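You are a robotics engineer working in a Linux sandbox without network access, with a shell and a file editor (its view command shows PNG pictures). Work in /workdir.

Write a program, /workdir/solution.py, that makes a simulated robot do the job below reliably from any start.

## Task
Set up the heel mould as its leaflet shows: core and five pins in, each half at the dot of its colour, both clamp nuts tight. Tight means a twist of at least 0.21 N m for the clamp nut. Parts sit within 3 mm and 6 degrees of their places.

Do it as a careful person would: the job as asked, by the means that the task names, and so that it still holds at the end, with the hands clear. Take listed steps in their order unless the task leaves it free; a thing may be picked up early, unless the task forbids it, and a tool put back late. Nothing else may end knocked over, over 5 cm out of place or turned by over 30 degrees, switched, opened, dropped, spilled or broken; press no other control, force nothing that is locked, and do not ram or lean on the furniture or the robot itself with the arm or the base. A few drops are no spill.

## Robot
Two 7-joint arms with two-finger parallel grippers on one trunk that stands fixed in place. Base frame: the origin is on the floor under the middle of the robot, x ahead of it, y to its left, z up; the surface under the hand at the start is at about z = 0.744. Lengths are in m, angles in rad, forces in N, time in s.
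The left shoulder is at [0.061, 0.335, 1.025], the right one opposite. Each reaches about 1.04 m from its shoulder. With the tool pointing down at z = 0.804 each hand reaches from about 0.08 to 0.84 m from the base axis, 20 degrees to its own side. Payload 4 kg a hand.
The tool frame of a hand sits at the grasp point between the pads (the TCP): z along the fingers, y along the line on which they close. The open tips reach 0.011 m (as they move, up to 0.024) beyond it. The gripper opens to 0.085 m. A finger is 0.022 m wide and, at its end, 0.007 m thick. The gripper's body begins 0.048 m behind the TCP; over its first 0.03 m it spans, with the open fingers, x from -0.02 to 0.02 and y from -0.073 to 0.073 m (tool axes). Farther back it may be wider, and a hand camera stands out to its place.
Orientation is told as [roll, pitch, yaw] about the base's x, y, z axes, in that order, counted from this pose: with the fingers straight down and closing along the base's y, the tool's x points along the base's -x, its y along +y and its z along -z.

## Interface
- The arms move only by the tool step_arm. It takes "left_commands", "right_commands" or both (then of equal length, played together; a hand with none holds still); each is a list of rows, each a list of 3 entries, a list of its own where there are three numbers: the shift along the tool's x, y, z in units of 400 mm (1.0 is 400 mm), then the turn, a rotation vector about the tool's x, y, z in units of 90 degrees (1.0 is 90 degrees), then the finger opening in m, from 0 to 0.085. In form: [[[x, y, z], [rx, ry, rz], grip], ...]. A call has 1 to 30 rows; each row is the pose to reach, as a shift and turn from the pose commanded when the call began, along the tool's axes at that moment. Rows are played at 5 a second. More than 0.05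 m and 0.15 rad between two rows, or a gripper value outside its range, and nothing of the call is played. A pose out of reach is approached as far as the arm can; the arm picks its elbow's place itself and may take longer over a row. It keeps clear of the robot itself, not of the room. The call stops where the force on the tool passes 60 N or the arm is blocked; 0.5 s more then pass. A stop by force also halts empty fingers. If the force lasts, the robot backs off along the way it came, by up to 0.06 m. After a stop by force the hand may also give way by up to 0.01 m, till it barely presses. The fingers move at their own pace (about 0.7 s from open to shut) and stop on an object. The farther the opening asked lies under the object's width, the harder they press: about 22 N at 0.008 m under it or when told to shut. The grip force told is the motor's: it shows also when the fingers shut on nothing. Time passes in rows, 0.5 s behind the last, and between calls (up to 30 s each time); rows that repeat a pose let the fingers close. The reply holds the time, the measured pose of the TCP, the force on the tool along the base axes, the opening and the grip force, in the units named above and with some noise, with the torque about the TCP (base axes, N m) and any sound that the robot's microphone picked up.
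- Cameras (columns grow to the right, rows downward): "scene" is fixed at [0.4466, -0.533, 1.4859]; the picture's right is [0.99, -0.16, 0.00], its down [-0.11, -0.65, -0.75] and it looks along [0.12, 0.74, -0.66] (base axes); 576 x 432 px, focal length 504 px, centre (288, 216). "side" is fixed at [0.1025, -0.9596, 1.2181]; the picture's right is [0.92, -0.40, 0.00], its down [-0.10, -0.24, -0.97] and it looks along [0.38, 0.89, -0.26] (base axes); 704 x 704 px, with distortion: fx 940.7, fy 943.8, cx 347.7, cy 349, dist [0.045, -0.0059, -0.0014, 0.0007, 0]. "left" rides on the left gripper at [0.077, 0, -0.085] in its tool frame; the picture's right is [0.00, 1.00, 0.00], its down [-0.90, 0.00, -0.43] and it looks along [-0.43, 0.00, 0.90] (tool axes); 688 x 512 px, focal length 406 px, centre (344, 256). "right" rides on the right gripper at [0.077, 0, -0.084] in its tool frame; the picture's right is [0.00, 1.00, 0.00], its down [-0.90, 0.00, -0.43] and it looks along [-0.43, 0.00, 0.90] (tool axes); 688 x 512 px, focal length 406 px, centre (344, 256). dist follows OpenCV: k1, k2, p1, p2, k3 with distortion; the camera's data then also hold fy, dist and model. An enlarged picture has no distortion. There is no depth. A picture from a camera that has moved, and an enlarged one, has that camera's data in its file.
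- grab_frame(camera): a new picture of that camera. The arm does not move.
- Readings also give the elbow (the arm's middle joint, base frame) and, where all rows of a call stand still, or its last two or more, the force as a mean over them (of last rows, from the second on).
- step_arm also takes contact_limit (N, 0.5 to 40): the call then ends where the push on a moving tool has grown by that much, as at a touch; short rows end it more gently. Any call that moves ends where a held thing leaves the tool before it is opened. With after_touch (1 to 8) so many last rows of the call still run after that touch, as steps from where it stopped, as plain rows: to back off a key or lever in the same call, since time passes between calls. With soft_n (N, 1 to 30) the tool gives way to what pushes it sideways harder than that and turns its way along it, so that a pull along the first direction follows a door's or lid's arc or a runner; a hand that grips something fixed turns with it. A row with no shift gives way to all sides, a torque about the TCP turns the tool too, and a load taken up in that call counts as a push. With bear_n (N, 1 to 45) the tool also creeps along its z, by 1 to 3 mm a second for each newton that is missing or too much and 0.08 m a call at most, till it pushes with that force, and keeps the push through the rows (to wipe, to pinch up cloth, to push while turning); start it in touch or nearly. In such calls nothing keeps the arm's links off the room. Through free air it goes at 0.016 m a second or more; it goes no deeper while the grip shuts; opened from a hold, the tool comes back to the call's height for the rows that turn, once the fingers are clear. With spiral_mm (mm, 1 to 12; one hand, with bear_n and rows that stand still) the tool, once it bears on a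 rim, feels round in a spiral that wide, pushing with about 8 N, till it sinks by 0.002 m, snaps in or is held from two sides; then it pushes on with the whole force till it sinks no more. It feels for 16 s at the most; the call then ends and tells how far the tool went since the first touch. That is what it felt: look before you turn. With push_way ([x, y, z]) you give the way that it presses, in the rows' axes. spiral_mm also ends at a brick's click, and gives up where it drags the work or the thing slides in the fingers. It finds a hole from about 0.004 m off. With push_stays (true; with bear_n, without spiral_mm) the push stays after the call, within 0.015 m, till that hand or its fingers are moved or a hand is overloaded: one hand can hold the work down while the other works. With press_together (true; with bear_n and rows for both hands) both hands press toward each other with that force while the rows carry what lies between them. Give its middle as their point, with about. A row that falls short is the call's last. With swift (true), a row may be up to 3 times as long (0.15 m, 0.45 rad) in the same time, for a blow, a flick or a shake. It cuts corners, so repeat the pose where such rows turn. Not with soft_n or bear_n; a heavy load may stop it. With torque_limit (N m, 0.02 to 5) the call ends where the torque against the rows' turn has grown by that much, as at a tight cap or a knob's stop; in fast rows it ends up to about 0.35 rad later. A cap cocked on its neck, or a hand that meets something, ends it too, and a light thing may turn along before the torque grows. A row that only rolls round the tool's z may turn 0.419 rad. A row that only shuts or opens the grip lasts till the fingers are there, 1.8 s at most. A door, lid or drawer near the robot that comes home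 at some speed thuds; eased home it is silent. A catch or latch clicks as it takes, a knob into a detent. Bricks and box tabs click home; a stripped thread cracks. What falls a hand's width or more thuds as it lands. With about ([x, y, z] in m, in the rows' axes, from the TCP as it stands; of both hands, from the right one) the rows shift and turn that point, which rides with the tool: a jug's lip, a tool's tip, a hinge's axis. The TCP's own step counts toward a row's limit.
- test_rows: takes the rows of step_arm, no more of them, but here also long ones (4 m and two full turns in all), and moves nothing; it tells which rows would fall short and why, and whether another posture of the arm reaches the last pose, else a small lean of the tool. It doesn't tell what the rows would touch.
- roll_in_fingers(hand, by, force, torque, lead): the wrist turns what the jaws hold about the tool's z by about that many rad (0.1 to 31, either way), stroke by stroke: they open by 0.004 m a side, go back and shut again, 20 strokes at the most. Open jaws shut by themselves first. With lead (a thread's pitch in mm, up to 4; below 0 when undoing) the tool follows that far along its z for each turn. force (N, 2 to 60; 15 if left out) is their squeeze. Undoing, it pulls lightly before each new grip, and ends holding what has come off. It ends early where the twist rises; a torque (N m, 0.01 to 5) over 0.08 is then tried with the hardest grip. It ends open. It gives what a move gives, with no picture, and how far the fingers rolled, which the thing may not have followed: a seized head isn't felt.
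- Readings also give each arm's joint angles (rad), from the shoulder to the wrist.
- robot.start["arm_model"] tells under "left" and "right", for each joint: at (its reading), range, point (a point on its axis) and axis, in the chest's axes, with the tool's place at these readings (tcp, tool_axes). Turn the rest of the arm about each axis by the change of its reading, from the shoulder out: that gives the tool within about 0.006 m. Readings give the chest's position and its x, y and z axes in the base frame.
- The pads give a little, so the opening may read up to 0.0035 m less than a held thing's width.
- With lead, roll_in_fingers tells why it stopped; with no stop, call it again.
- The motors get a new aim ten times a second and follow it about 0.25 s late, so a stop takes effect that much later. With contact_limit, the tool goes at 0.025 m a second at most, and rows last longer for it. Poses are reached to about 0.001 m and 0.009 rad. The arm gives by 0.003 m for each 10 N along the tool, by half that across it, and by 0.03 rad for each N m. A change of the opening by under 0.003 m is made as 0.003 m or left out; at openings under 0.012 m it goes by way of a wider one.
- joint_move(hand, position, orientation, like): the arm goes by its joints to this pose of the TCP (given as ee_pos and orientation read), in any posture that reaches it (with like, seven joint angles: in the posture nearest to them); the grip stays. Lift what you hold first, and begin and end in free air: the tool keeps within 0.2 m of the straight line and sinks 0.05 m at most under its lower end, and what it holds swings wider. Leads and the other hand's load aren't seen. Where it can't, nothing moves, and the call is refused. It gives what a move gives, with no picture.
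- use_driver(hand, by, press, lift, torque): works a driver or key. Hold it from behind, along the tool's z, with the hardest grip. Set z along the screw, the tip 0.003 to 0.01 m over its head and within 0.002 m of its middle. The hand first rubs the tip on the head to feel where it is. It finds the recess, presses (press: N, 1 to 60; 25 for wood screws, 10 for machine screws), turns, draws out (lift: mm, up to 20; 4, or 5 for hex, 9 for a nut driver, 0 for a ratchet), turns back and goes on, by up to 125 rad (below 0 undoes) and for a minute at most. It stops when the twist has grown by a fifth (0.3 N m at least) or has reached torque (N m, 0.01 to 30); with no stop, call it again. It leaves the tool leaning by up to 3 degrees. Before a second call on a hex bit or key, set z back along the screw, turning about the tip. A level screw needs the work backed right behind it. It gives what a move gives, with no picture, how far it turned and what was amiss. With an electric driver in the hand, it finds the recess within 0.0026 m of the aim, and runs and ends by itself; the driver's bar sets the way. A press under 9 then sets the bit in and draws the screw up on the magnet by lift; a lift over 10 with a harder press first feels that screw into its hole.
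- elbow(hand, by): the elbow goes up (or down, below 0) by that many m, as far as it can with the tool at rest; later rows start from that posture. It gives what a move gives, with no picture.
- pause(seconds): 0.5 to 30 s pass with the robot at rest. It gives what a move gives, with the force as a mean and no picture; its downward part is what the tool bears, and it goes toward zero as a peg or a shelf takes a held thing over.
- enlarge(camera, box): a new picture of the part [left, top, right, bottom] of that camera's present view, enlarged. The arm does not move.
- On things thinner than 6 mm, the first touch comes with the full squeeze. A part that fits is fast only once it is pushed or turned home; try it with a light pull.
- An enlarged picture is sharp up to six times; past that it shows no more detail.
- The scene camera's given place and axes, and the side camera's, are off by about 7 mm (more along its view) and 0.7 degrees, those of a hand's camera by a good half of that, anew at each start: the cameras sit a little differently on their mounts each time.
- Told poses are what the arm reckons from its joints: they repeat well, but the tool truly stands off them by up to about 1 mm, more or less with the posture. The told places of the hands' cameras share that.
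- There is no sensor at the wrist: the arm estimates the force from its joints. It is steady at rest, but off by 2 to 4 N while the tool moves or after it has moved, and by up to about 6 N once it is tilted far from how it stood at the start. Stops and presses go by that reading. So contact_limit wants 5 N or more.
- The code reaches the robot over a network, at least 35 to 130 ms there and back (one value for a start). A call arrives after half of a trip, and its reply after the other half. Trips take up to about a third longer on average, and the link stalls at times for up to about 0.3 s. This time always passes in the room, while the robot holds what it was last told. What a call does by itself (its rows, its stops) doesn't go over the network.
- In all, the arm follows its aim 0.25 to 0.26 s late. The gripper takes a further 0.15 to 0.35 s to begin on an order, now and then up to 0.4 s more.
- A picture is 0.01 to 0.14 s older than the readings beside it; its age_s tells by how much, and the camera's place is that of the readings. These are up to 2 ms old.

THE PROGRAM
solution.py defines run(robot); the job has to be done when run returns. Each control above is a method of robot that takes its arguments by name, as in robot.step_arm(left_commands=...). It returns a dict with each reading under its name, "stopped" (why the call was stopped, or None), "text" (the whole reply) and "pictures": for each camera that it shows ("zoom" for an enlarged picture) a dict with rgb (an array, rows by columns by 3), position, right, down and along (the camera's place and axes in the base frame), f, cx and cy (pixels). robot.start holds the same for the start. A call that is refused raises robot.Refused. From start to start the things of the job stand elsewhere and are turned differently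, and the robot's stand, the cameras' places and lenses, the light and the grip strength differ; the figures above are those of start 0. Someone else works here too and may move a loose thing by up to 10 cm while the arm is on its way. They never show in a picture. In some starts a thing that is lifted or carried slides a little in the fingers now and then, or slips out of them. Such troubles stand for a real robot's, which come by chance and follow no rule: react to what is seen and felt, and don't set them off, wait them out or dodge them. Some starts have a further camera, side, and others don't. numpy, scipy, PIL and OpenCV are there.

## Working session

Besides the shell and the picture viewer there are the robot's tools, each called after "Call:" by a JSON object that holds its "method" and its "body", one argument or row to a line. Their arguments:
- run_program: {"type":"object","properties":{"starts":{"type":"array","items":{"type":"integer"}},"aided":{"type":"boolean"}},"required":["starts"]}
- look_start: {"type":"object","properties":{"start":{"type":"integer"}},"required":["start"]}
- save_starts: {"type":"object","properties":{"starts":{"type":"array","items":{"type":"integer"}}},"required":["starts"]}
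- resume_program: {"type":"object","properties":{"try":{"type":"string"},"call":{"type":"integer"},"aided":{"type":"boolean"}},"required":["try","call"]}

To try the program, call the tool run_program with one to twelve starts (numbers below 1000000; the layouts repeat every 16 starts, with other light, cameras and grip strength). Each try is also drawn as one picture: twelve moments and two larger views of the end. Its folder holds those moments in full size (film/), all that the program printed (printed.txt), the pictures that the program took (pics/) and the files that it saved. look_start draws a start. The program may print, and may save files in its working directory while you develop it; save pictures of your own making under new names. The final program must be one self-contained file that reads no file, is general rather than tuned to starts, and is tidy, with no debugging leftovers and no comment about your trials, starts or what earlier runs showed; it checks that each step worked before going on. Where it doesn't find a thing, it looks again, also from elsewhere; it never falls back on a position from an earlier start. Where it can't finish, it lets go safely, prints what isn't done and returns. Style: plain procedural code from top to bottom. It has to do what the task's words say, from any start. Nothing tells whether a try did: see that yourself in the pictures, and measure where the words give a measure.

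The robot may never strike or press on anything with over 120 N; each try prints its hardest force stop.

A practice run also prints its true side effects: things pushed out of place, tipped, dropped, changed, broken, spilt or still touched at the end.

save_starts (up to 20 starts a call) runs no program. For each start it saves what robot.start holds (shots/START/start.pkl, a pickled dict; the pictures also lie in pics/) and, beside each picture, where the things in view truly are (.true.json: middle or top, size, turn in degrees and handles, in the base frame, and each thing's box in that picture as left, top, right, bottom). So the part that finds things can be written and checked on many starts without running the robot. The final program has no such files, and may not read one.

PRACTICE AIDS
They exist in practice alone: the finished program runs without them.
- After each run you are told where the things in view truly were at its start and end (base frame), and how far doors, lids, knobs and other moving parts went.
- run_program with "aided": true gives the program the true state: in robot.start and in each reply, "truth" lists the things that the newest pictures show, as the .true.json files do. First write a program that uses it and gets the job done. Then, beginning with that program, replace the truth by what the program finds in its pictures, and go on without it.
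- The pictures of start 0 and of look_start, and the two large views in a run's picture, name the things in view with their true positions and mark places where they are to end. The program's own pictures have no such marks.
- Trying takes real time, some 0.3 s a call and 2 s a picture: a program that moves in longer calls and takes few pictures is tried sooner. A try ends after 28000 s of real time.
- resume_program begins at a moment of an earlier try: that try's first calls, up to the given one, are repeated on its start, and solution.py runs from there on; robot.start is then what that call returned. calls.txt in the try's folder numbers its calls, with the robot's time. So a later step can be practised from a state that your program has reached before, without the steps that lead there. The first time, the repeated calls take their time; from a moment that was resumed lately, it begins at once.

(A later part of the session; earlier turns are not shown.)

```bash
cd /workdir; mkdir -p tmp; cat > tmp/overview.py <<'E'
import json,pickle,glob,numpy as np
from PIL import Image
for s in range(16):
    d=pickle.load(open(f'shots/{s}/start.pkl','rb'))
    t=json.load(open(f'shots/{s}/pics/000_scene.true.json'))
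    print('start',s,d['left_ee_pos'],d['right_ee_pos'],d['chest position'],list(d['pictures']), d['pictures']['scene']['position'], d['pictures']['left']['f'],d['pictures']['left']['rgb'].shape)
    for th in t['things']:
        print('   ',th['name'],th['centre'],th['size'],th['yaw'],th['tilt'],th['foot_top_z'])
for cam in ['scene','right','left','side']:
  for part in range(2):
    ims=[Image.fromarray(pickle.load(open(f'shots/{s}/start.pkl','rb'))['pictures'][cam]['rgb']).resize((576,432)) for s in range(part*8,part*8+8)]
    W=Image.new('RGB',(576*3,432*3))
    for i,im in enumerate(ims): W.paste(im,(576*(i%3),432*(i//3)))
    W.save(f'tmp/ov_{cam}{part}.png')
E
python3 tmp/overview.py; python3 -c "import cv2,scipy,numpy;print(cv2.__version__,scipy.__version__,numpy.__version__)"; python3 -c "import matplotlib"; which gcc g++ cc
```

```text
start 0 [0.4996, 0.4007, 1.046] [0.4485, -0.0994, 1.1159] [-0.0001, 0.0001, 1.0249] ['scene', 'right', 'left', 'side'] [ 0.4466 -0.533   1.4859] 405.9 (512, 688, 3)
    pocket core [0.493, 0.177, 0.758] [0.035, 0.026, 0.026] 151.0 0 [0.744, 0.771]
    core pin [0.775, 0.202, 0.764] [0.004, 0.004, 0.03] -87.0 0 [0.749, 0.779]
    core pin [0.776, 0.171, 0.764] [0.004, 0.004, 0.03] -87.0 0 [0.749, 0.779]
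    core pin [0.778, 0.139, 0.764] [0.004, 0.004, 0.03] -87.0 0 [0.749, 0.779]
    core pin [0.78, 0.107, 0.764] [0.004, 0.004, 0.03] -87.0 0 [0.749, 0.779]
    core pin [0.781, 0.075, 0.764] [0.004, 0.004, 0.03] -87.0 0 [0.749, 0.779]
    chase frame [0.683, -0.115, 0.751] [0.164, 0.104, 0.013] -4.0 0 [0.744, 0.757]
    red dot mould half [0.517, 0.416, 0.757] [0.086, 0.04, 0.026] -39.0 0 [0.744, 0.77]
    blue dot mould half [0.615, 0.282, 0.757] [0.086, 0.04, 0.026] -158.0 0 [0.744, 0.77]
    top plate [0.744, 0.474, 0.751] [0.164, 0.058, 0.014] 57.0 0 [0.744, 0.758]
    sprue bush [0.725, 0.198, 0.755] [0.026, 0.026, 0.026] 99.0 61 [0.735, 0.775]
    clamp nut [0.462, 0.098, 0.753] [0.03, 0.029, 0.018] 144.0 0 [0.744, 0.762]
    clamp nut [0.474, 0.019, 0.753] [0.03, 0.029, 0.018] 29.0 0 [0.744, 0.762]
    red block heel [0.612, -0.324, 0.767] [0.046, 0.047, 0.045] -73.0 0 [0.744, 0.789]
start 1 [0.4416, 0.1283, 1.0573] [0.4679, -0.2766, 1.0185] [-0.0001, -0.0, 1.025] ['scene', 'right', 'left', 'side'] [ 0.2626 -0.7998  1.3936] 405.9 (512, 688, 3)
    pocket core [0.554, 0.128, 0.748] [0.035, 0.026, 0.026] -16.0 0 [0.735, 0.761]
    core pin [0.728, -0.024, 0.755] [0.004, 0.004, 0.03] -91.0 0 [0.74, 0.77]
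    core pin [0.727, -0.056, 0.755] [0.004, 0.004, 0.03] -91.0 0 [0.74, 0.77]
    core pin [0.727, -0.088, 0.755] [0.004, 0.004, 0.03] -91.0 0 [0.74, 0.77]
    core pin [0.726, -0.12, 0.755] [0.004, 0.004, 0.03] -91.0 0 [0.74, 0.77]
    core pin [0.726, -0.152, 0.755] [0.004, 0.004, 0.03] -91.0 0 [0.74, 0.77]
    chase frame [0.574, -0.284, 0.741] [0.164, 0.104, 0.013] -6.0 0 [0.735, 0.748]
    red dot mould half [0.627, 0.129, 0.748] [0.086, 0.04, 0.026] -85.0 0 [0.735, 0.761]
    blue dot mould half [0.744, 0.035, 0.748] [0.086, 0.04, 0.026] 162.0 0 [0.735, 0.761]
    top plate [0.367, 0.052, 0.742] [0.164, 0.058, 0.014] -76.0 0 [0.735, 0.749]
    sprue bush [0.546, -0.399, 0.747] [0.026, 0.026, 0.026] 176.0 0 [0.735, 0.76]
    clamp nut [0.47, -0.154, 0.744] [0.03, 0.029, 0.018] -82.0 0 [0.735, 0.753]
    clamp nut [0.414, -0.247, 0.744] [0.03, 0.029, 0.018] 84.0 0 [0.735, 0.753]
    red block heel [0.492, -0.516, 0.757] [0.046, 0.047, 0.045] -84.0 0 [0.735, 0.78]
    red block heel [0.577, -0.525, 0.757] [0.046, 0.047, 0.045] -116.0 0 [0.735, 0.78]
    gold trim plate [0.649, -0.462, 0.739] [0.034, 0.034, 0.008] -81.0 0 [0.735, 0.743]
start 2 [0.3736, 0.039, 1.0553] [0.4682, -0.2764, 1.0496] [0.0002, 0.0, 1.0248] ['scene', 'right', 'left', 'side'] [ 0.6404 -0.5727  1.6706] 405.9 (512, 688, 3)
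    pocket core [0.471, 0.045, 0.745] [0.035, 0.026, 0.026] 63.0 0 [0.732, 0.758]
    core pin [0.759, -0.068, 0.752] [0.004, 0.004, 0.03] -87.0 0 [0.737, 0.767]
    core pin [0.761, -0.1, 0.752] [0.004, 0.004, 0.03] -87.0 0 [0.737, 0.767]
    core pin [0.762, -0.132, 0.752] [0.004, 0.004, 0.03] -87.0 0 [0.737, 0.767]
    core pin [0.764, -0.164, 0.752] [0.004, 0.004, 0.03] -87.0 0 [0.737, 0.767]
    core pin [0.766, -0.196, 0.752] [0.004, 0.004, 0.03] -87.0 0 [0.737, 0.767]
    chase frame [0.646, -0.361, 0.739] [0.164, 0.104, 0.013] 81.0 0 [0.732, 0.745]
    red dot mould half [0.581, 0.036, 0.745] [0.086, 0.04, 0.026] 174.0 0 [0.732, 0.758]
    blue dot mould half [0.781, 0.058, 0.745] [0.086, 0.04, 0.026] -168.0 0 [0.732, 0.758]
    top plate [0.632, 0.241, 0.739] [0.164, 0.058, 0.014] -118.0 0 [0.732, 0.746]
    sprue bush [0.546, -0.15, 0.743] [0.026, 0.026, 0.026] 25.0 61 [0.723, 0.763]
    clamp nut [0.453, -0.262, 0.741] [0.03, 0.029, 0.018] 9.0 0 [0.732, 0.75]
    clamp nut [0.513, -0.408, 0.741] [0.03, 0.029, 0.018] -111.0 0 [0.732, 0.75]
    red block heel [0.534, -0.55, 0.755] [0.046, 0.047, 0.045] -84.0 0 [0.732, 0.777]
    red block heel [0.619, -0.559, 0.755] [0.046, 0.047, 0.045] -116.0 0 [0.732, 0.777]
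    bush stand [0.78, -0.263, 0.742] [0.04, 0.04, 0.02] -96.0 0 [0.732, 0.752]
start 3 [0.4602, 0.2894, 1.0245] [0.45, -0.0936, 1.0928] [0.0001, 0.0001, 1.0247] ['scene', 'right', 'left', 'side'] [ 0.4792 -0.5347  1.5552] 405.9 (512, 688, 3)
    pocket core [0.557, 0.257, 0.747] [0.035, 0.026, 0.026] -103.0 0 [0.734, 0.76]
    core pin [0.758, 0.262, 0.754] [0.004, 0.004, 0.03] -83.0 0 [0.739, 0.769]
    core pin [0.762, 0.23, 0.754] [0.004, 0.004, 0.03] -83.0 0 [0.739, 0.769]
    core pin [0.766, 0.198, 0.754] [0.004, 0.004, 0.03] -83.0 0 [0.739, 0.769]
    core pin [0.77, 0.166, 0.754] [0.004, 0.004, 0.03] -83.0 0 [0.739, 0.769]
    core pin [0.774, 0.135, 0.754] [0.004, 0.004, 0.03] -83.0 0 [0.739, 0.769]
    chase frame [0.767, -0.188, 0.74] [0.164, 0.104, 0.013] 2.0 0 [0.734, 0.747]
    red dot mould half [0.661, 0.237, 0.747] [0.086, 0.04, 0.026] -113.0 0 [0.734, 0.76]
    blue dot mould half [0.759, 0.385, 0.747] [0.086, 0.04, 0.026] 179.0 0 [0.734, 0.76]
    top plate [0.574, 0.47, 0.741] [0.164, 0.058, 0.014] -51.0 0 [0.734, 0.748]
    sprue bush [0.54, 0.022, 0.747] [0.026, 0.026, 0.026] -138.0 0 [0.734, 0.759]
    clamp nut [0.461, -0.055, 0.743] [0.03, 0.029, 0.018] -54.0 0 [0.734, 0.752]
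    clamp nut [0.45, -0.114, 0.743] [0.03, 0.029, 0.018] -169.0 0 [0.734, 0.752]
    core pin rack [0.766, 0.198, 0.742] [0.16, 0.03, 0.016] -83.0 0 [0.734, 0.75]
start 4 [0.4103, 0.2071, 1.0831] [0.5044, -0.2024, 1.0242] [0.0001, 0.0, 1.0247] ['scene', 'right', 'left', 'side'] [ 0.8434 -0.7501  1.8305] 405.9 (512, 688, 3)
    pocket core [0.4, 0.11, 0.751] [0.035, 0.026, 0.026] -23.0 0 [0.738, 0.764]
    core pin [0.692, 0.061, 0.758] [0.004, 0.004, 0.03] -83.0 0 [0.743, 0.773]
    core pin [0.696, 0.029, 0.758] [0.004, 0.004, 0.03] -83.0 0 [0.743, 0.773]
    core pin [0.7, -0.003, 0.758] [0.004, 0.004, 0.03] -83.0 0 [0.743, 0.773]
    core pin [0.703, -0.034, 0.758] [0.004, 0.004, 0.03] -83.0 0 [0.743, 0.773]
    core pin [0.707, -0.066, 0.758] [0.004, 0.004, 0.03] -83.0 0 [0.743, 0.773]
    chase frame [0.588, -0.235, 0.745] [0.164, 0.104, 0.013] 1.0 0 [0.738, 0.751]
    red dot mould half [0.494, 0.223, 0.751] [0.086, 0.04, 0.026] -66.0 0 [0.738, 0.764]
    blue dot mould half [0.717, 0.18, 0.751] [0.086, 0.04, 0.026] -116.0 0 [0.738, 0.764]
    top plate [0.568, 0.345, 0.745] [0.164, 0.058, 0.014] -3.0 0 [0.738, 0.752]
    sprue bush [0.422, -0.015, 0.751] [0.026, 0.026, 0.026] -46.0 0 [0.738, 0.764]
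    clamp nut [0.37, -0.08, 0.747] [0.03, 0.029, 0.018] -90.0 0 [0.738, 0.756]
    clamp nut [0.381, -0.211, 0.747] [0.03, 0.029, 0.018] -91.0 0 [0.738, 0.756]
    red block heel [0.495, -0.432, 0.761] [0.046, 0.047, 0.045] -79.0 0 [0.738, 0.783]
    gold trim plate [0.646, -0.364, 0.742] [0.034, 0.034, 0.008] -76.0 0 [0.738, 0.746]
    bush stand [0.715, -0.125, 0.748] [0.04, 0.04, 0.02] -91.0 0 [0.738, 0.758]
start 5 [0.4428, 0.1215, 1.0914] [0.4694, -0.2737, 1.0423] [-0.0, 0.0001, 1.0248] ['scene', 'right', 'left', 'side'] [ 0.7759 -0.5419  1.5871] 405.9 (512, 688, 3)
    pocket core [0.395, 0.037, 0.743] [0.035, 0.026, 0.026] -108.0 0 [0.73, 0.756]
    core pin [0.711, 0.018, 0.75] [0.004, 0.004, 0.03] -93.0 0 [0.735, 0.765]
    core pin [0.709, -0.014, 0.75] [0.004, 0.004, 0.03] -93.0 0 [0.735, 0.765]
    core pin [0.707, -0.046, 0.75] [0.004, 0.004, 0.03] -93.0 0 [0.735, 0.765]
    core pin [0.706, -0.078, 0.75] [0.004, 0.004, 0.03] -93.0 0 [0.735, 0.765]
    core pin [0.704, -0.11, 0.75] [0.004, 0.004, 0.03] -93.0 0 [0.735, 0.765]
    chase frame [0.587, -0.318, 0.737] [0.164, 0.104, 0.013] 7.0 0 [0.73, 0.743]
    red dot mould half [0.632, 0.077, 0.743] [0.086, 0.04, 0.026] -104.0 0 [0.73, 0.756]
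    blue dot mould half [0.741, 0.104, 0.743] [0.086, 0.04, 0.026] 73.0 0 [0.73, 0.756]
    top plate [0.565, 0.222, 0.737] [0.164, 0.058, 0.014] -178.0 0 [0.73, 0.744]
    sprue bush [0.718, -0.301, 0.743] [0.026, 0.026, 0.026] -98.0 0 [0.73, 0.756]
    clamp nut [0.456, -0.149, 0.739] [0.03, 0.029, 0.018] 61.0 0 [0.73, 0.748]
    clamp nut [0.39, -0.228, 0.739] [0.03, 0.029, 0.018] 84.0 0 [0.73, 0.748]
    red block heel [0.491, -0.52, 0.753] [0.046, 0.047, 0.045] -82.0 0 [0.73, 0.775]
    red block heel [0.576, -0.526, 0.753] [0.046, 0.047, 0.045] -114.0 0 [0.73, 0.775]
    bush stand [0.729, -0.227, 0.74] [0.04, 0.04, 0.02] -94.0 0 [0.73, 0.75]
start 6 [0.3935, 0.2378, 1.1244] [0.4396, -0.1348, 1.079] [0.0, 0.0, 1.0247] ['scene', 'right', 'left', 'side'] [ 0.1028 -0.8583  1.6   ] 405.9 (512, 688, 3)
    pocket core [0.393, 0.123, 0.761] [0.035, 0.026, 0.026] 110.0 0 [0.748, 0.774]
    core pin [0.725, 0.228, 0.768] [0.004, 0.004, 0.03] -97.0 0 [0.753, 0.783]
    core pin [0.721, 0.196, 0.768] [0.004, 0.004, 0.03] -97.0 0 [0.753, 0.783]
    core pin [0.717, 0.164, 0.768] [0.004, 0.004, 0.03] -97.0 0 [0.753, 0.783]
    core pin [0.713, 0.132, 0.768] [0.004, 0.004, 0.03] -97.0 0 [0.753, 0.783]
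    core pin [0.709, 0.101, 0.768] [0.004, 0.004, 0.03] -97.0 0 [0.753, 0.783]
    chase frame [0.595, -0.135, 0.755] [0.164, 0.104, 0.013] 111.0 0 [0.748, 0.761]
    red dot mould half [0.384, 0.317, 0.761] [0.086, 0.04, 0.026] -175.0 0 [0.748, 0.774]
    blue dot mould half [0.658, 0.327, 0.761] [0.086, 0.04, 0.026] 162.0 0 [0.748, 0.774]
    top plate [0.54, 0.468, 0.755] [0.164, 0.058, 0.014] -44.0 0 [0.748, 0.762]
    sprue bush [0.764, -0.118, 0.761] [0.026, 0.026, 0.026] 23.0 0 [0.748, 0.774]
    clamp nut [0.336, -0.007, 0.757] [0.03, 0.029, 0.018] -41.0 0 [0.748, 0.766]
    clamp nut [0.367, -0.082, 0.757] [0.03, 0.029, 0.018] -94.0 0 [0.748, 0.766]
    red block heel [0.536, -0.344, 0.771] [0.046, 0.047, 0.045] -75.0 0 [0.748, 0.793]
    red block heel [0.621, -0.339, 0.771] [0.046, 0.047, 0.045] -107.0 0 [0.748, 0.793]
    gold trim plate [0.683, -0.266, 0.752] [0.034, 0.034, 0.008] -72.0 0 [0.748, 0.756]
start 7 [0.4245, 0.177, 1.0722] [0.4721, -0.2699, 1.0768] [0.0, 0.0001, 1.0248] ['scene', 'right', 'left', 'side'] [ 0.5909 -0.5902  1.6476] 405.9 (512, 688, 3)
    pocket core [0.438, 0.171, 0.744] [0.035, 0.026, 0.026] -12.0 0 [0.731, 0.757]
    core pin [0.769, 0.028, 0.751] [0.004, 0.004, 0.03] -108.0 0 [0.736, 0.766]
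    core pin [0.759, -0.002, 0.751] [0.004, 0.004, 0.03] -108.0 0 [0.736, 0.766]
    core pin [0.75, -0.033, 0.751] [0.004, 0.004, 0.03] -108.0 0 [0.736, 0.766]
    core pin [0.74, -0.063, 0.751] [0.004, 0.004, 0.03] -108.0 0 [0.736, 0.766]
    core pin [0.73, -0.094, 0.751] [0.004, 0.004, 0.03] -108.0 0 [0.736, 0.766]
    chase frame [0.694, -0.269, 0.738] [0.164, 0.104, 0.013] 146.0 0 [0.731, 0.744]
    red dot mould half [0.583, 0.128, 0.744] [0.086, 0.04, 0.026] -96.0 0 [0.731, 0.757]
    blue dot mould half [0.732, 0.123, 0.744] [0.086, 0.04, 0.026] 51.0 0 [0.731, 0.757]
    top plate [0.66, 0.285, 0.738] [0.164, 0.058, 0.014] -134.0 0 [0.731, 0.745]
    sprue bush [0.461, -0.026, 0.744] [0.026, 0.026, 0.026] 129.0 180 [0.731, 0.757]
    clamp nut [0.488, -0.167, 0.74] [0.03, 0.029, 0.018] 106.0 0 [0.731, 0.749]
    clamp nut [0.517, -0.244, 0.74] [0.03, 0.029, 0.018] 178.0 0 [0.731, 0.749]
    red block heel [0.495, -0.44, 0.754] [0.046, 0.047, 0.045] -84.0 0 [0.731, 0.776]
    red block heel [0.58, -0.448, 0.754] [0.046, 0.047, 0.045] -116.0 0 [0.731, 0.776]
    gold trim plate [0.652, -0.385, 0.735] [0.034, 0.034, 0.008] -81.0 0 [0.731, 0.739]
start 8 [0.4449, 0.1152, 1.0739] [0.4968, -0.3167, 1.0364] [0.0, 0.0, 1.0248] ['scene', 'right', 'left', 'side'] [ 0.2052 -1.0258  1.6477] 405.9 (512, 688, 3)
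    pocket core [0.468, 0.084, 0.75] [0.035, 0.026, 0.026] -164.0 0 [0.737, 0.763]
    core pin [0.721, 0.035, 0.757] [0.004, 0.004, 0.03] -84.0 0 [0.742, 0.772]
    core pin [0.725, 0.003, 0.757] [0.004, 0.004, 0.03] -84.0 0 [0.742, 0.772]
    core pin [0.728, -0.029, 0.757] [0.004, 0.004, 0.03] -84.0 0 [0.742, 0.772]
    core pin [0.731, -0.061, 0.757] [0.004, 0.004, 0.03] -84.0 0 [0.742, 0.772]
    core pin [0.734, -0.092, 0.757] [0.004, 0.004, 0.03] -84.0 0 [0.742, 0.772]
    chase frame [0.659, -0.262, 0.744] [0.164, 0.104, 0.013] -89.0 0 [0.737, 0.75]
    red dot mould half [0.599, 0.151, 0.75] [0.086, 0.04, 0.026] -125.0 0 [0.737, 0.763]
    blue dot mould half [0.726, 0.153, 0.75] [0.086, 0.04, 0.026] -56.0 0 [0.737, 0.763]
    top plate [0.743, 0.29, 0.744] [0.164, 0.058, 0.014] -171.0 0 [0.737, 0.751]
    sprue bush [0.789, -0.229, 0.75] [0.026, 0.026, 0.026] 137.0 0 [0.737, 0.763]
    clamp nut [0.522, -0.267, 0.746] [0.03, 0.029, 0.018] 40.0 0 [0.737, 0.755]
    clamp nut [0.588, -0.4, 0.746] [0.03, 0.029, 0.018] -143.0 0 [0.737, 0.755]
    red block heel [0.542, -0.469, 0.76] [0.046, 0.047, 0.045] -77.0 0 [0.737, 0.782]
    red block heel [0.627, -0.467, 0.76] [0.046, 0.047, 0.045] -109.0 0 [0.737, 0.782]
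    gold trim plate [0.691, -0.396, 0.741] [0.034, 0.034, 0.008] -74.0 0 [0.737, 0.745]
start 9 [0.4134, 0.2016, 1.0994] [0.4388, -0.1376, 1.0443] [-0.0001, 0.0, 1.0249] ['scene', 'right', 'left', 'side'] [ 0.5106 -0.6128  1.3708] 405.9 (512, 688, 3)
    pocket core [0.559, 0.199, 0.763] [0.035, 0.026, 0.026] -131.0 0 [0.75, 0.776]
    core pin [0.745, 0.179, 0.77] [0.004, 0.004, 0.03] -76.0 0 [0.755, 0.785]
    core pin [0.753, 0.148, 0.77] [0.004, 0.004, 0.03] -76.0 0 [0.755, 0.785]
    core pin [0.761, 0.117, 0.77] [0.004, 0.004, 0.03] -76.0 0 [0.755, 0.785]
    core pin [0.769, 0.086, 0.77] [0.004, 0.004, 0.03] -76.0 0 [0.755, 0.785]
    core pin [0.777, 0.055, 0.77] [0.004, 0.004, 0.03] -76.0 0 [0.755, 0.785]
    chase frame [0.651, -0.139, 0.756] [0.164, 0.104, 0.013] -74.0 0 [0.75, 0.763]
    red dot mould half [0.549, 0.295, 0.763] [0.086, 0.04, 0.026] -15.0 0 [0.75, 0.776]
    blue dot mould half [0.674, 0.261, 0.763] [0.086, 0.04, 0.026] -80.0 0 [0.75, 0.776]
    top plate [0.641, 0.43, 0.757] [0.164, 0.058, 0.014] -5.0 0 [0.75, 0.764]
    sprue bush [0.827, 0.14, 0.762] [0.026, 0.026, 0.026] -172.0 0 [0.75, 0.775]
    clamp nut [0.479, -0.068, 0.759] [0.03, 0.029, 0.018] -141.0 0 [0.75, 0.768]
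    clamp nut [0.541, -0.155, 0.759] [0.03, 0.029, 0.018] -127.0 0 [0.75, 0.768]
    red block heel [0.612, -0.365, 0.772] [0.046, 0.047, 0.045] -74.0 0 [0.75, 0.795]
    red block heel [0.697, -0.36, 0.772] [0.046, 0.047, 0.045] -106.0 0 [0.75, 0.795]
start 10 [0.4304, 0.1603, 1.082] [0.4881, -0.2383, 1.032] [0.0, 0.0001, 1.0249] ['scene', 'right', 'left', 'side'] [ 0.7942 -0.6902  1.4543] 405.9 (512, 688, 3)
    pocket core [0.606, 0.065, 0.75] [0.035, 0.026, 0.026] 80.0 0 [0.737, 0.763]
    core pin [0.726, 0.004, 0.757] [0.004, 0.004, 0.03] -81.0 0 [0.742, 0.772]
    core pin [0.731, -0.028, 0.757] [0.004, 0.004, 0.03] -81.0 0 [0.742, 0.772]
    core pin [0.736, -0.06, 0.757] [0.004, 0.004, 0.03] -81.0 0 [0.742, 0.772]
    core pin [0.741, -0.091, 0.757] [0.004, 0.004, 0.03] -81.0 0 [0.742, 0.772]
    core pin [0.746, -0.123, 0.757] [0.004, 0.004, 0.03] -81.0 0 [0.742, 0.772]
    chase frame [0.599, -0.283, 0.743] [0.164, 0.104, 0.013] -8.0 0 [0.737, 0.75]
    red dot mould half [0.532, 0.176, 0.75] [0.086, 0.04, 0.026] 94.0 0 [0.737, 0.763]
    blue dot mould half [0.702, 0.168, 0.75] [0.086, 0.04, 0.026] 35.0 0 [0.737, 0.763]
    top plate [0.617, 0.294, 0.744] [0.164, 0.058, 0.014] 8.0 0 [0.737, 0.751]
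    sprue bush [0.488, -0.36, 0.749] [0.026, 0.026, 0.026] 115.0 0 [0.737, 0.762]
    clamp nut [0.432, -0.124, 0.746] [0.03, 0.029, 0.018] -91.0 0 [0.737, 0.755]
    clamp nut [0.42, -0.226, 0.746] [0.03, 0.029, 0.018] 101.0 0 [0.737, 0.755]
    red block heel [0.49, -0.489, 0.759] [0.046, 0.047, 0.045] -84.0 0 [0.737, 0.782]
    bush stand [0.738, -0.203, 0.747] [0.04, 0.04, 0.02] -96.0 0 [0.737, 0.757]
    gold trim plate [0.647, -0.435, 0.741] [0.034, 0.034, 0.008] -81.0 0 [0.737, 0.745]
start 11 [0.435, 0.1492, 1.1178] [0.4815, -0.2505, 1.0437] [0.0, 0.0, 1.0248] ['scene', 'right', 'left', 'side'] [ 0.92   -0.5891  1.5853] 405.9 (512, 688, 3)
    pocket core [0.436, 0.047, 0.755] [0.035, 0.026, 0.026] -20.0 0 [0.742, 0.768]
    core pin [0.774, -0.067, 0.762] [0.004, 0.004, 0.03] -104.0 0 [0.747, 0.777]
    core pin [0.767, -0.098, 0.762] [0.004, 0.004, 0.03] -104.0 0 [0.747, 0.777]
    core pin [0.759, -0.129, 0.762] [0.004, 0.004, 0.03] -104.0 0 [0.747, 0.777]
    core pin [0.752, -0.16, 0.762] [0.004, 0.004, 0.03] -104.0 0 [0.747, 0.777]
    core pin [0.744, -0.191, 0.762] [0.004, 0.004, 0.03] -104.0 0 [0.747, 0.777]
    chase frame [0.613, -0.315, 0.749] [0.164, 0.104, 0.013] -14.0 0 [0.742, 0.755]
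    red dot mould half [0.518, -0.023, 0.755] [0.086, 0.04, 0.026] -133.0 0 [0.742, 0.768]
    blue dot mould half [0.732, 0.06, 0.755] [0.086, 0.04, 0.026] -113.0 0 [0.742, 0.768]
    top plate [0.698, 0.245, 0.749] [0.164, 0.058, 0.014] 61.0 0 [0.742, 0.756]
    sprue bush [0.738, -0.421, 0.755] [0.026, 0.026, 0.026] -138.0 0 [0.742, 0.768]
    clamp nut [0.468, -0.122, 0.751] [0.03, 0.029, 0.018] 149.0 0 [0.742, 0.76]
    clamp nut [0.439, -0.273, 0.751] [0.03, 0.029, 0.018] -4.0 0 [0.742, 0.76]
    bush stand [0.774, -0.267, 0.752] [0.04, 0.04, 0.02] -95.0 0 [0.742, 0.762]
    red block heel [0.534, -0.558, 0.765] [0.046, 0.047, 0.045] -83.0 0 [0.742, 0.787]
    core pin rack [0.759, -0.129, 0.75] [0.16, 0.03, 0.016] -104.0 0 [0.742, 0.758]
start 12 [0.4309, 0.16, 1.0633] [0.4011, -0.2253, 1.1247] [0.0002, 0.0002, 1.0249] ['scene', 'right', 'left', 'side'] [ 0.1678 -0.9974  1.6498] 405.9 (512, 688, 3)
    pocket core [0.44, 0.051, 0.762] [0.035, 0.026, 0.026] 45.0 0 [0.749, 0.775]
    core pin [0.74, 0.131, 0.769] [0.004, 0.004, 0.03] -82.0 0 [0.754, 0.784]
    core pin [0.745, 0.099, 0.769] [0.004, 0.004, 0.03] -82.0 0 [0.754, 0.784]
    core pin [0.75, 0.067, 0.769] [0.004, 0.004, 0.03] -82.0 0 [0.754, 0.784]
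    core pin [0.754, 0.036, 0.769] [0.004, 0.004, 0.03] -82.0 0 [0.754, 0.784]
    core pin [0.759, 0.004, 0.769] [0.004, 0.004, 0.03] -82.0 0 [0.754, 0.784]
    chase frame [0.728, -0.24, 0.756] [0.164, 0.104, 0.013] -161.0 0 [0.749, 0.762]
    red dot mould half [0.468, 0.163, 0.762] [0.086, 0.04, 0.026] 17.0 0 [0.749, 0.775]
    blue dot mould half [0.651, 0.176, 0.762] [0.086, 0.04, 0.026] 134.0 0 [0.749, 0.775]
    top plate [0.695, 0.346, 0.756] [0.164, 0.058, 0.014] -19.0 0 [0.749, 0.763]
    sprue bush [0.478, -0.004, 0.762] [0.026, 0.026, 0.026] 175.0 0 [0.749, 0.775]
    clamp nut [0.448, -0.092, 0.758] [0.03, 0.029, 0.018] 44.0 0 [0.749, 0.767]
    clamp nut [0.607, -0.341, 0.758] [0.03, 0.029, 0.018] -64.0 0 [0.749, 0.767]
start 13 [0.5383, 0.0737, 1.0472] [0.4504, -0.3039, 1.0906] [0.0001, -0.0001, 1.0249] ['scene', 'right', 'left', 'side'] [ 0.8906 -0.3715  1.6708] 405.9 (512, 688, 3)
    pocket core [0.327, -0.08, 0.752] [0.035, 0.026, 0.026] 149.0 0 [0.739, 0.765]
    core pin [0.709, -0.011, 0.759] [0.004, 0.004, 0.03] -96.0 0 [0.744, 0.774]
    core pin [0.706, -0.043, 0.759] [0.004, 0.004, 0.03] -96.0 0 [0.744, 0.774]
    core pin [0.703, -0.075, 0.759] [0.004, 0.004, 0.03] -96.0 0 [0.744, 0.774]
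    core pin [0.7, -0.107, 0.759] [0.004, 0.004, 0.03] -96.0 0 [0.744, 0.774]
    core pin [0.696, -0.139, 0.759] [0.004, 0.004, 0.03] -96.0 0 [0.744, 0.774]
    chase frame [0.615, -0.346, 0.746] [0.164, 0.104, 0.013] 1.0 0 [0.739, 0.752]
    red dot mould half [0.528, 0.09, 0.752] [0.086, 0.04, 0.026] -76.0 0 [0.739, 0.765]
    blue dot mould half [0.652, 0.09, 0.752] [0.086, 0.04, 0.026] 120.0 0 [0.739, 0.765]
    top plate [0.637, 0.244, 0.746] [0.164, 0.058, 0.014] -135.0 0 [0.739, 0.753]
    sprue bush [0.528, 0.007, 0.752] [0.026, 0.026, 0.026] -98.0 0 [0.739, 0.765]
    clamp nut [0.403, -0.096, 0.748] [0.03, 0.029, 0.018] 75.0 0 [0.739, 0.757]
    clamp nut [0.401, -0.304, 0.748] [0.03, 0.029, 0.018] -29.0 0 [0.739, 0.757]
    core pin rack [0.703, -0.075, 0.747] [0.16, 0.03, 0.016] -96.0 0 [0.739, 0.755]
    red block heel [0.495, -0.533, 0.762] [0.046, 0.047, 0.045] -79.0 0 [0.739, 0.784]
    red block heel [0.58, -0.534, 0.762] [0.046, 0.047, 0.045] -111.0 0 [0.739, 0.784]
start 14 [0.4632, 0.283, 1.0999] [0.4501, -0.0942, 1.0694] [-0.0001, 0.0, 1.0247] ['scene', 'right', 'left', 'side'] [ 0.8672 -0.4072  1.5977] 405.9 (512, 688, 3)
    pocket core [0.38, 0.226, 0.76] [0.035, 0.026, 0.026] -77.0 0 [0.747, 0.773]
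    core pin [0.741, 0.134, 0.767] [0.004, 0.004, 0.03] -89.0 0 [0.752, 0.782]
    core pin [0.742, 0.102, 0.767] [0.004, 0.004, 0.03] -89.0 0 [0.752, 0.782]
    core pin [0.742, 0.07, 0.767] [0.004, 0.004, 0.03] -89.0 0 [0.752, 0.782]
    core pin [0.743, 0.038, 0.767] [0.004, 0.004, 0.03] -89.0 0 [0.752, 0.782]
    core pin [0.743, 0.006, 0.767] [0.004, 0.004, 0.03] -89.0 0 [0.752, 0.782]
    chase frame [0.643, -0.199, 0.753] [0.164, 0.104, 0.013] -92.0 0 [0.747, 0.76]
    red dot mould half [0.454, 0.213, 0.76] [0.086, 0.04, 0.026] -117.0 0 [0.747, 0.773]
    blue dot mould half [0.694, 0.232, 0.76] [0.086, 0.04, 0.026] -143.0 0 [0.747, 0.773]
    top plate [0.6, 0.386, 0.754] [0.164, 0.058, 0.014] 160.0 0 [0.747, 0.761]
    sprue bush [0.712, -0.042, 0.759] [0.026, 0.026, 0.026] -77.0 180 [0.747, 0.772]
    clamp nut [0.4, -0.126, 0.756] [0.03, 0.029, 0.018] 139.0 0 [0.747, 0.765]
    clamp nut [0.435, -0.187, 0.756] [0.03, 0.029, 0.018] -26.0 0 [0.747, 0.765]
    bush stand [0.738, -0.089, 0.757] [0.04, 0.04, 0.02] -92.0 0 [0.747, 0.767]
    red block heel [0.509, -0.39, 0.769] [0.046, 0.047, 0.045] -80.0 0 [0.747, 0.792]
    gold trim plate [0.663, -0.326, 0.751] [0.034, 0.034, 0.008] -77.0 0 [0.747, 0.755]
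start 15 [0.425, 0.1767, 1.098] [0.4226, -0.1801, 1.1183] [0.0, 0.0, 1.0247] ['scene', 'right', 'left', 'side'] [ 0.4108 -0.4663  1.6509] 405.9 (512, 688, 3)
    pocket core [0.48, 0.047, 0.76] [0.035, 0.026, 0.026] -112.0 0 [0.747, 0.773]
    core pin [0.739, 0.17, 0.767] [0.004, 0.004, 0.03] -70.0 0 [0.752, 0.782]
    core pin [0.75, 0.14, 0.767] [0.004, 0.004, 0.03] -70.0 0 [0.752, 0.782]
    core pin [0.761, 0.11, 0.767] [0.004, 0.004, 0.03] -70.0 0 [0.752, 0.782]
    core pin [0.772, 0.08, 0.767] [0.004, 0.004, 0.03] -70.0 0 [0.752, 0.782]
    core pin [0.783, 0.05, 0.767] [0.004, 0.004, 0.03] -70.0 0 [0.752, 0.782]
    chase frame [0.49, -0.273, 0.754] [0.164, 0.104, 0.013] -175.0 0 [0.747, 0.76]
    red dot mould half [0.646, 0.263, 0.76] [0.086, 0.04, 0.026] -109.0 0 [0.747, 0.773]
    blue dot mould half [0.74, 0.28, 0.76] [0.086, 0.04, 0.026] 64.0 0 [0.747, 0.773]
    top plate [0.488, 0.272, 0.754] [0.164, 0.058, 0.014] -37.0 0 [0.747, 0.761]
    sprue bush [0.494, -0.157, 0.76] [0.026, 0.026, 0.026] 114.0 0 [0.747, 0.773]
    clamp nut [0.464, -0.007, 0.756] [0.03, 0.029, 0.018] -87.0 0 [0.747, 0.765]
    clamp nut [0.609, -0.125, 0.756] [0.03, 0.029, 0.018] 160.0 0 [0.747, 0.765]
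    red block heel [0.606, -0.374, 0.77] [0.046, 0.047, 0.045] -75.0 0 [0.747, 0.792]
4.12.0 1.16.1 2.3.5Traceback (most recent call last):
  File "<string>", line 1, in <module>
    import matplotlib
ModuleNotFoundError: No module named 'matplotlib'
which: no gcc in (/usr/local/sbin:/usr/local/bin:/usr/sbin:/usr/bin:/sbin:/bin)
which: no g++ in (/usr/local/sbin:/usr/local/bin:/usr/sbin:/usr/bin:/sbin:/bin)
which: no cc in (/usr/local/sbin:/usr/local/bin:/usr/sbin:/usr/bin:/sbin:/bin)
```

View /workdir/tmp/ov_scene0.png

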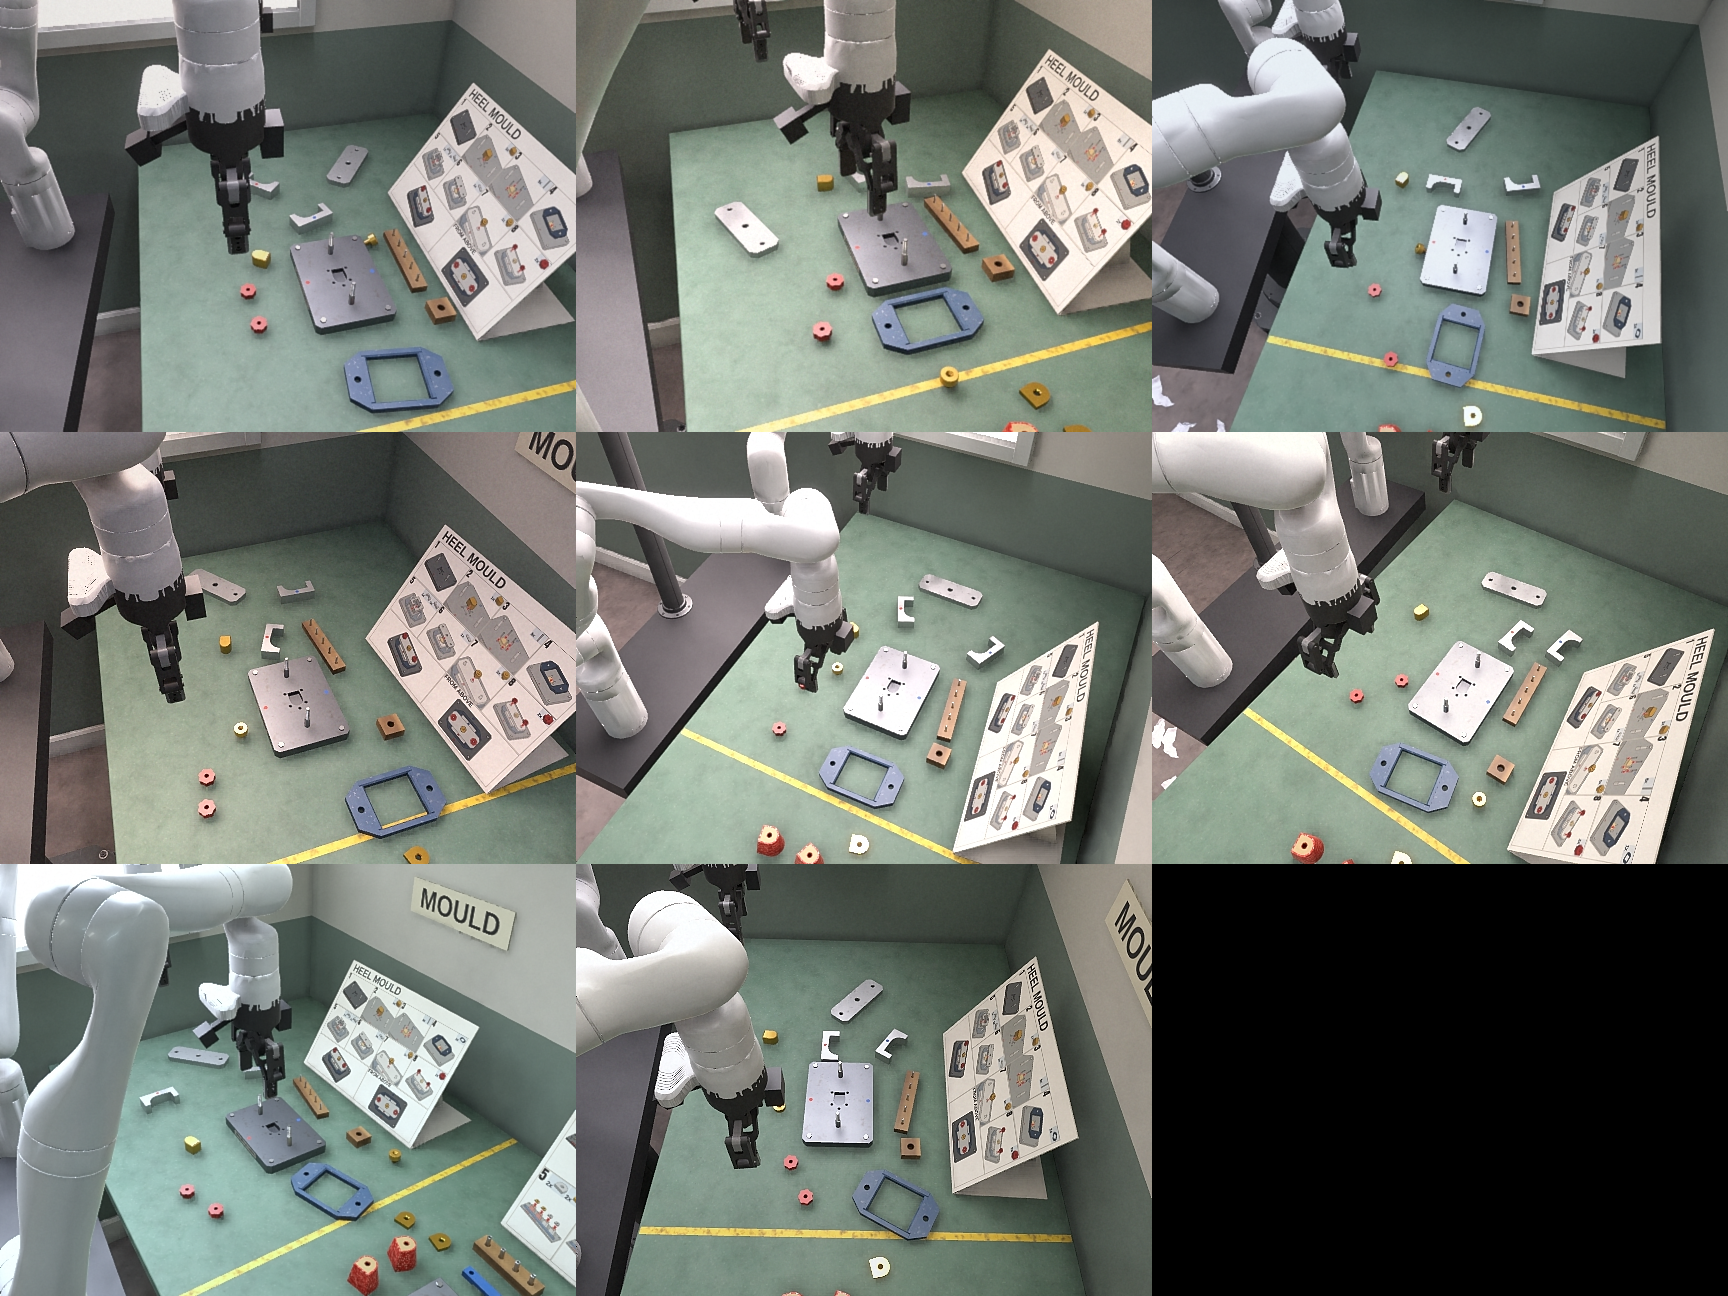

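View /workdir/tmp/ov_scene1.png

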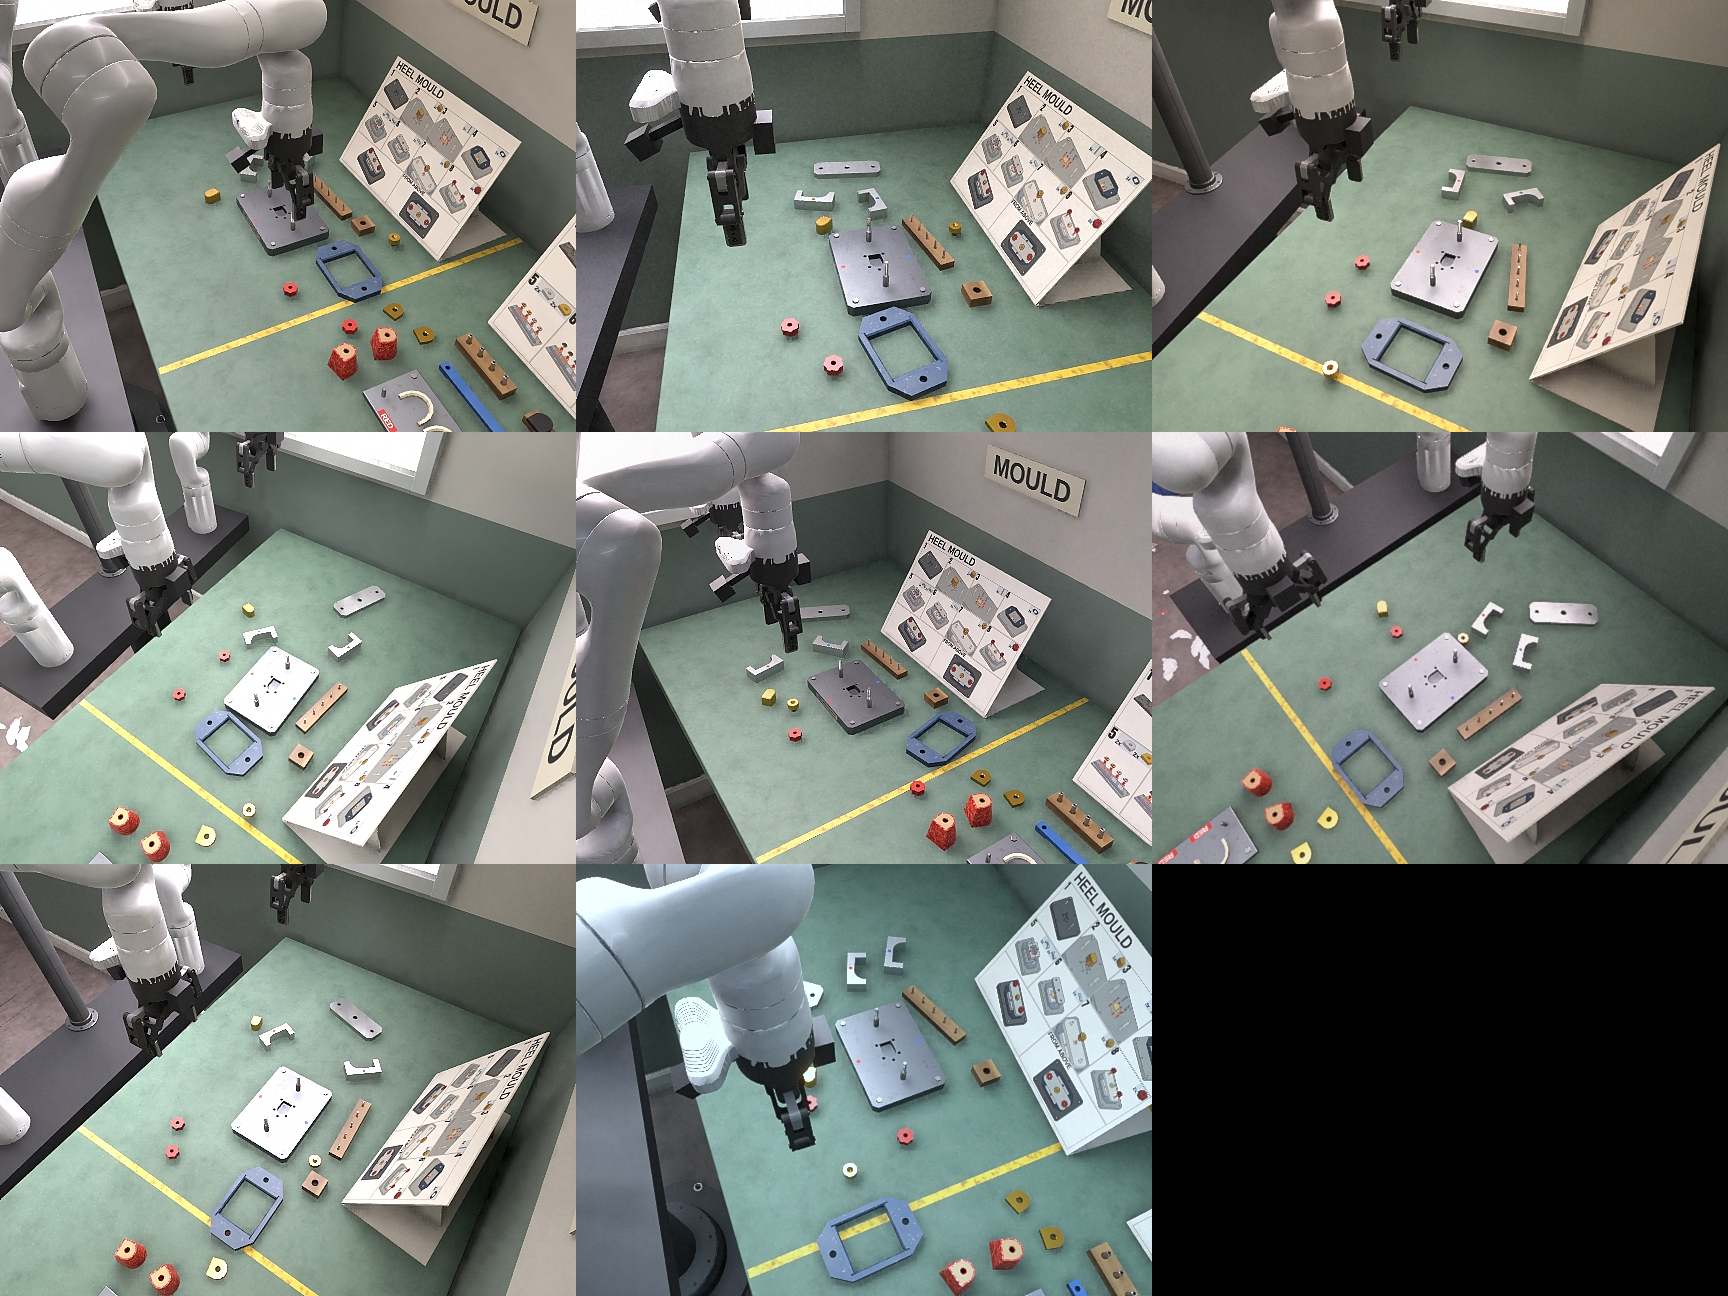

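```bash
cd /workdir; cat > tmp/lib0.py <<'E'
import numpy as np, pickle, json
from scipy.spatial.transform import Rotation as Rot
from PIL import Image
R0=np.diag([-1.,1.,-1.])
def rot_of(o): return Rot.from_euler('xyz',o).as_matrix()@R0
class S: pass
def init(robot):
    S.robot=robot; S.r=robot.start; S.n=0
    S.cmd={h:(np.array(S.r[h+'_ee_pos']),rot_of(S.r[h+'_orientation'])) for h in('left','right')}
    S.grip={h:min(0.085,S.r[h+'_grip_width']) for h in('left','right')}
def move(h,p=None,R=None,grip=None,step=0.045,astep=0.14,hold=0,**kw):
    p0,Ra=S.cmd[h]
    p=p0 if p is None else np.array(p,float); R=Ra if R is None else R
    if grip is not None: S.grip[h]=grip
    rv=Rot.from_matrix(Ra.T@R).as_rotvec()
    n=int(max(1,np.ceil(np.linalg.norm(p-p0)/step),np.ceil(np.linalg.norm(rv)/astep)))
    poses=[(p0+(p-p0)*i/n,Ra@Rot.from_rotvec(rv*i/n).as_matrix()) for i in range(1,n+1)]
    poses+=[poses[-1]]*hold
    for k in range(0,len(poses),30):
        pc,Rc=S.cmd[h]
        rows=[[(Rc.T@(q-pc)/0.4).tolist(),(Rot.from_matrix(Rc.T@Q).as_rotvec()/(np.pi/2)).tolist(),S.grip[h]] for q,Q in poses[k:k+30]]
        S.r=S.robot.step_arm(**{h+'_commands':rows},**kw)
        S.cmd[h]=poses[k:k+30][-1]
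        if S.r['stopped'] or kw.get('bear_n') or kw.get('soft_n'):
            print('stopped',S.r['stopped'])
            S.cmd[h]=(np.array(S.r[h+'_ee_pos']),rot_of(S.r[h+'_orientation'])); break
    return S.r
def snap(cam,name,box=None):
    r=S.robot.grab_frame(camera=cam) if box is None else S.robot.enlarge(camera=cam,box=[int(b) for b in box])
    pic=r['pictures']['zoom' if box is not None else cam]
    pickle.dump((pic,{k:v for k,v in S.r.items() if k!='pictures'},{k:v for k,v in r.items() if k!='pictures'}),open(name+'.pkl','wb'))
    Image.fromarray(pic['rgb']).save(name+'.png')
    return pic,r
def proj(pic,P):
    d=np.array(P)-pic['position']; z=d@pic['along']
    return np.array([pic['cx']+pic['f']*(d@pic['right'])/z,pic['cy']+pic['f']*(d@pic['down'])/z])
def things(r,name): return [t for t in (r['truth']['things'] if isinstance(r['truth'],dict) else r['truth']) if t['name']==name]
E
cat tmp/lib0.py > solution.py; cat >> solution.py <<'E'
def run(robot):
    init(robot)
    print(robot.start['truth'])
    r=move('left',[0.66,0.14,1.06],rot_of([0,-0.35,0]))
    print(r['text']); print(r.keys(), r['pictures'].keys())
    pic,r=snap('left','leaf'); print(r['text']); print(r.keys())
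    for i,b in enumerate([(60,40,350,260),(340,40,630,260),(60,200,350,420),(340,200,630,420)]):
        pic,r=snap('left',f'leaf{i}',b); print(r['text'],{k:(v if k!='rgb' else v.shape) for k,v in pic.items()})
    r=move('left',[0.60,0.12,0.92],rot_of([0,0,0]))
    pic,r=snap('left','base');print(r['truth'])
    snap('side','side0',(430,220,704,490))
    snap('side','side1',(320,380,520,520))
    snap('side','side2',(400,400,450,450))
    snap('side','side3',(420,470,610,570))
E
```

```text
(no output)
```

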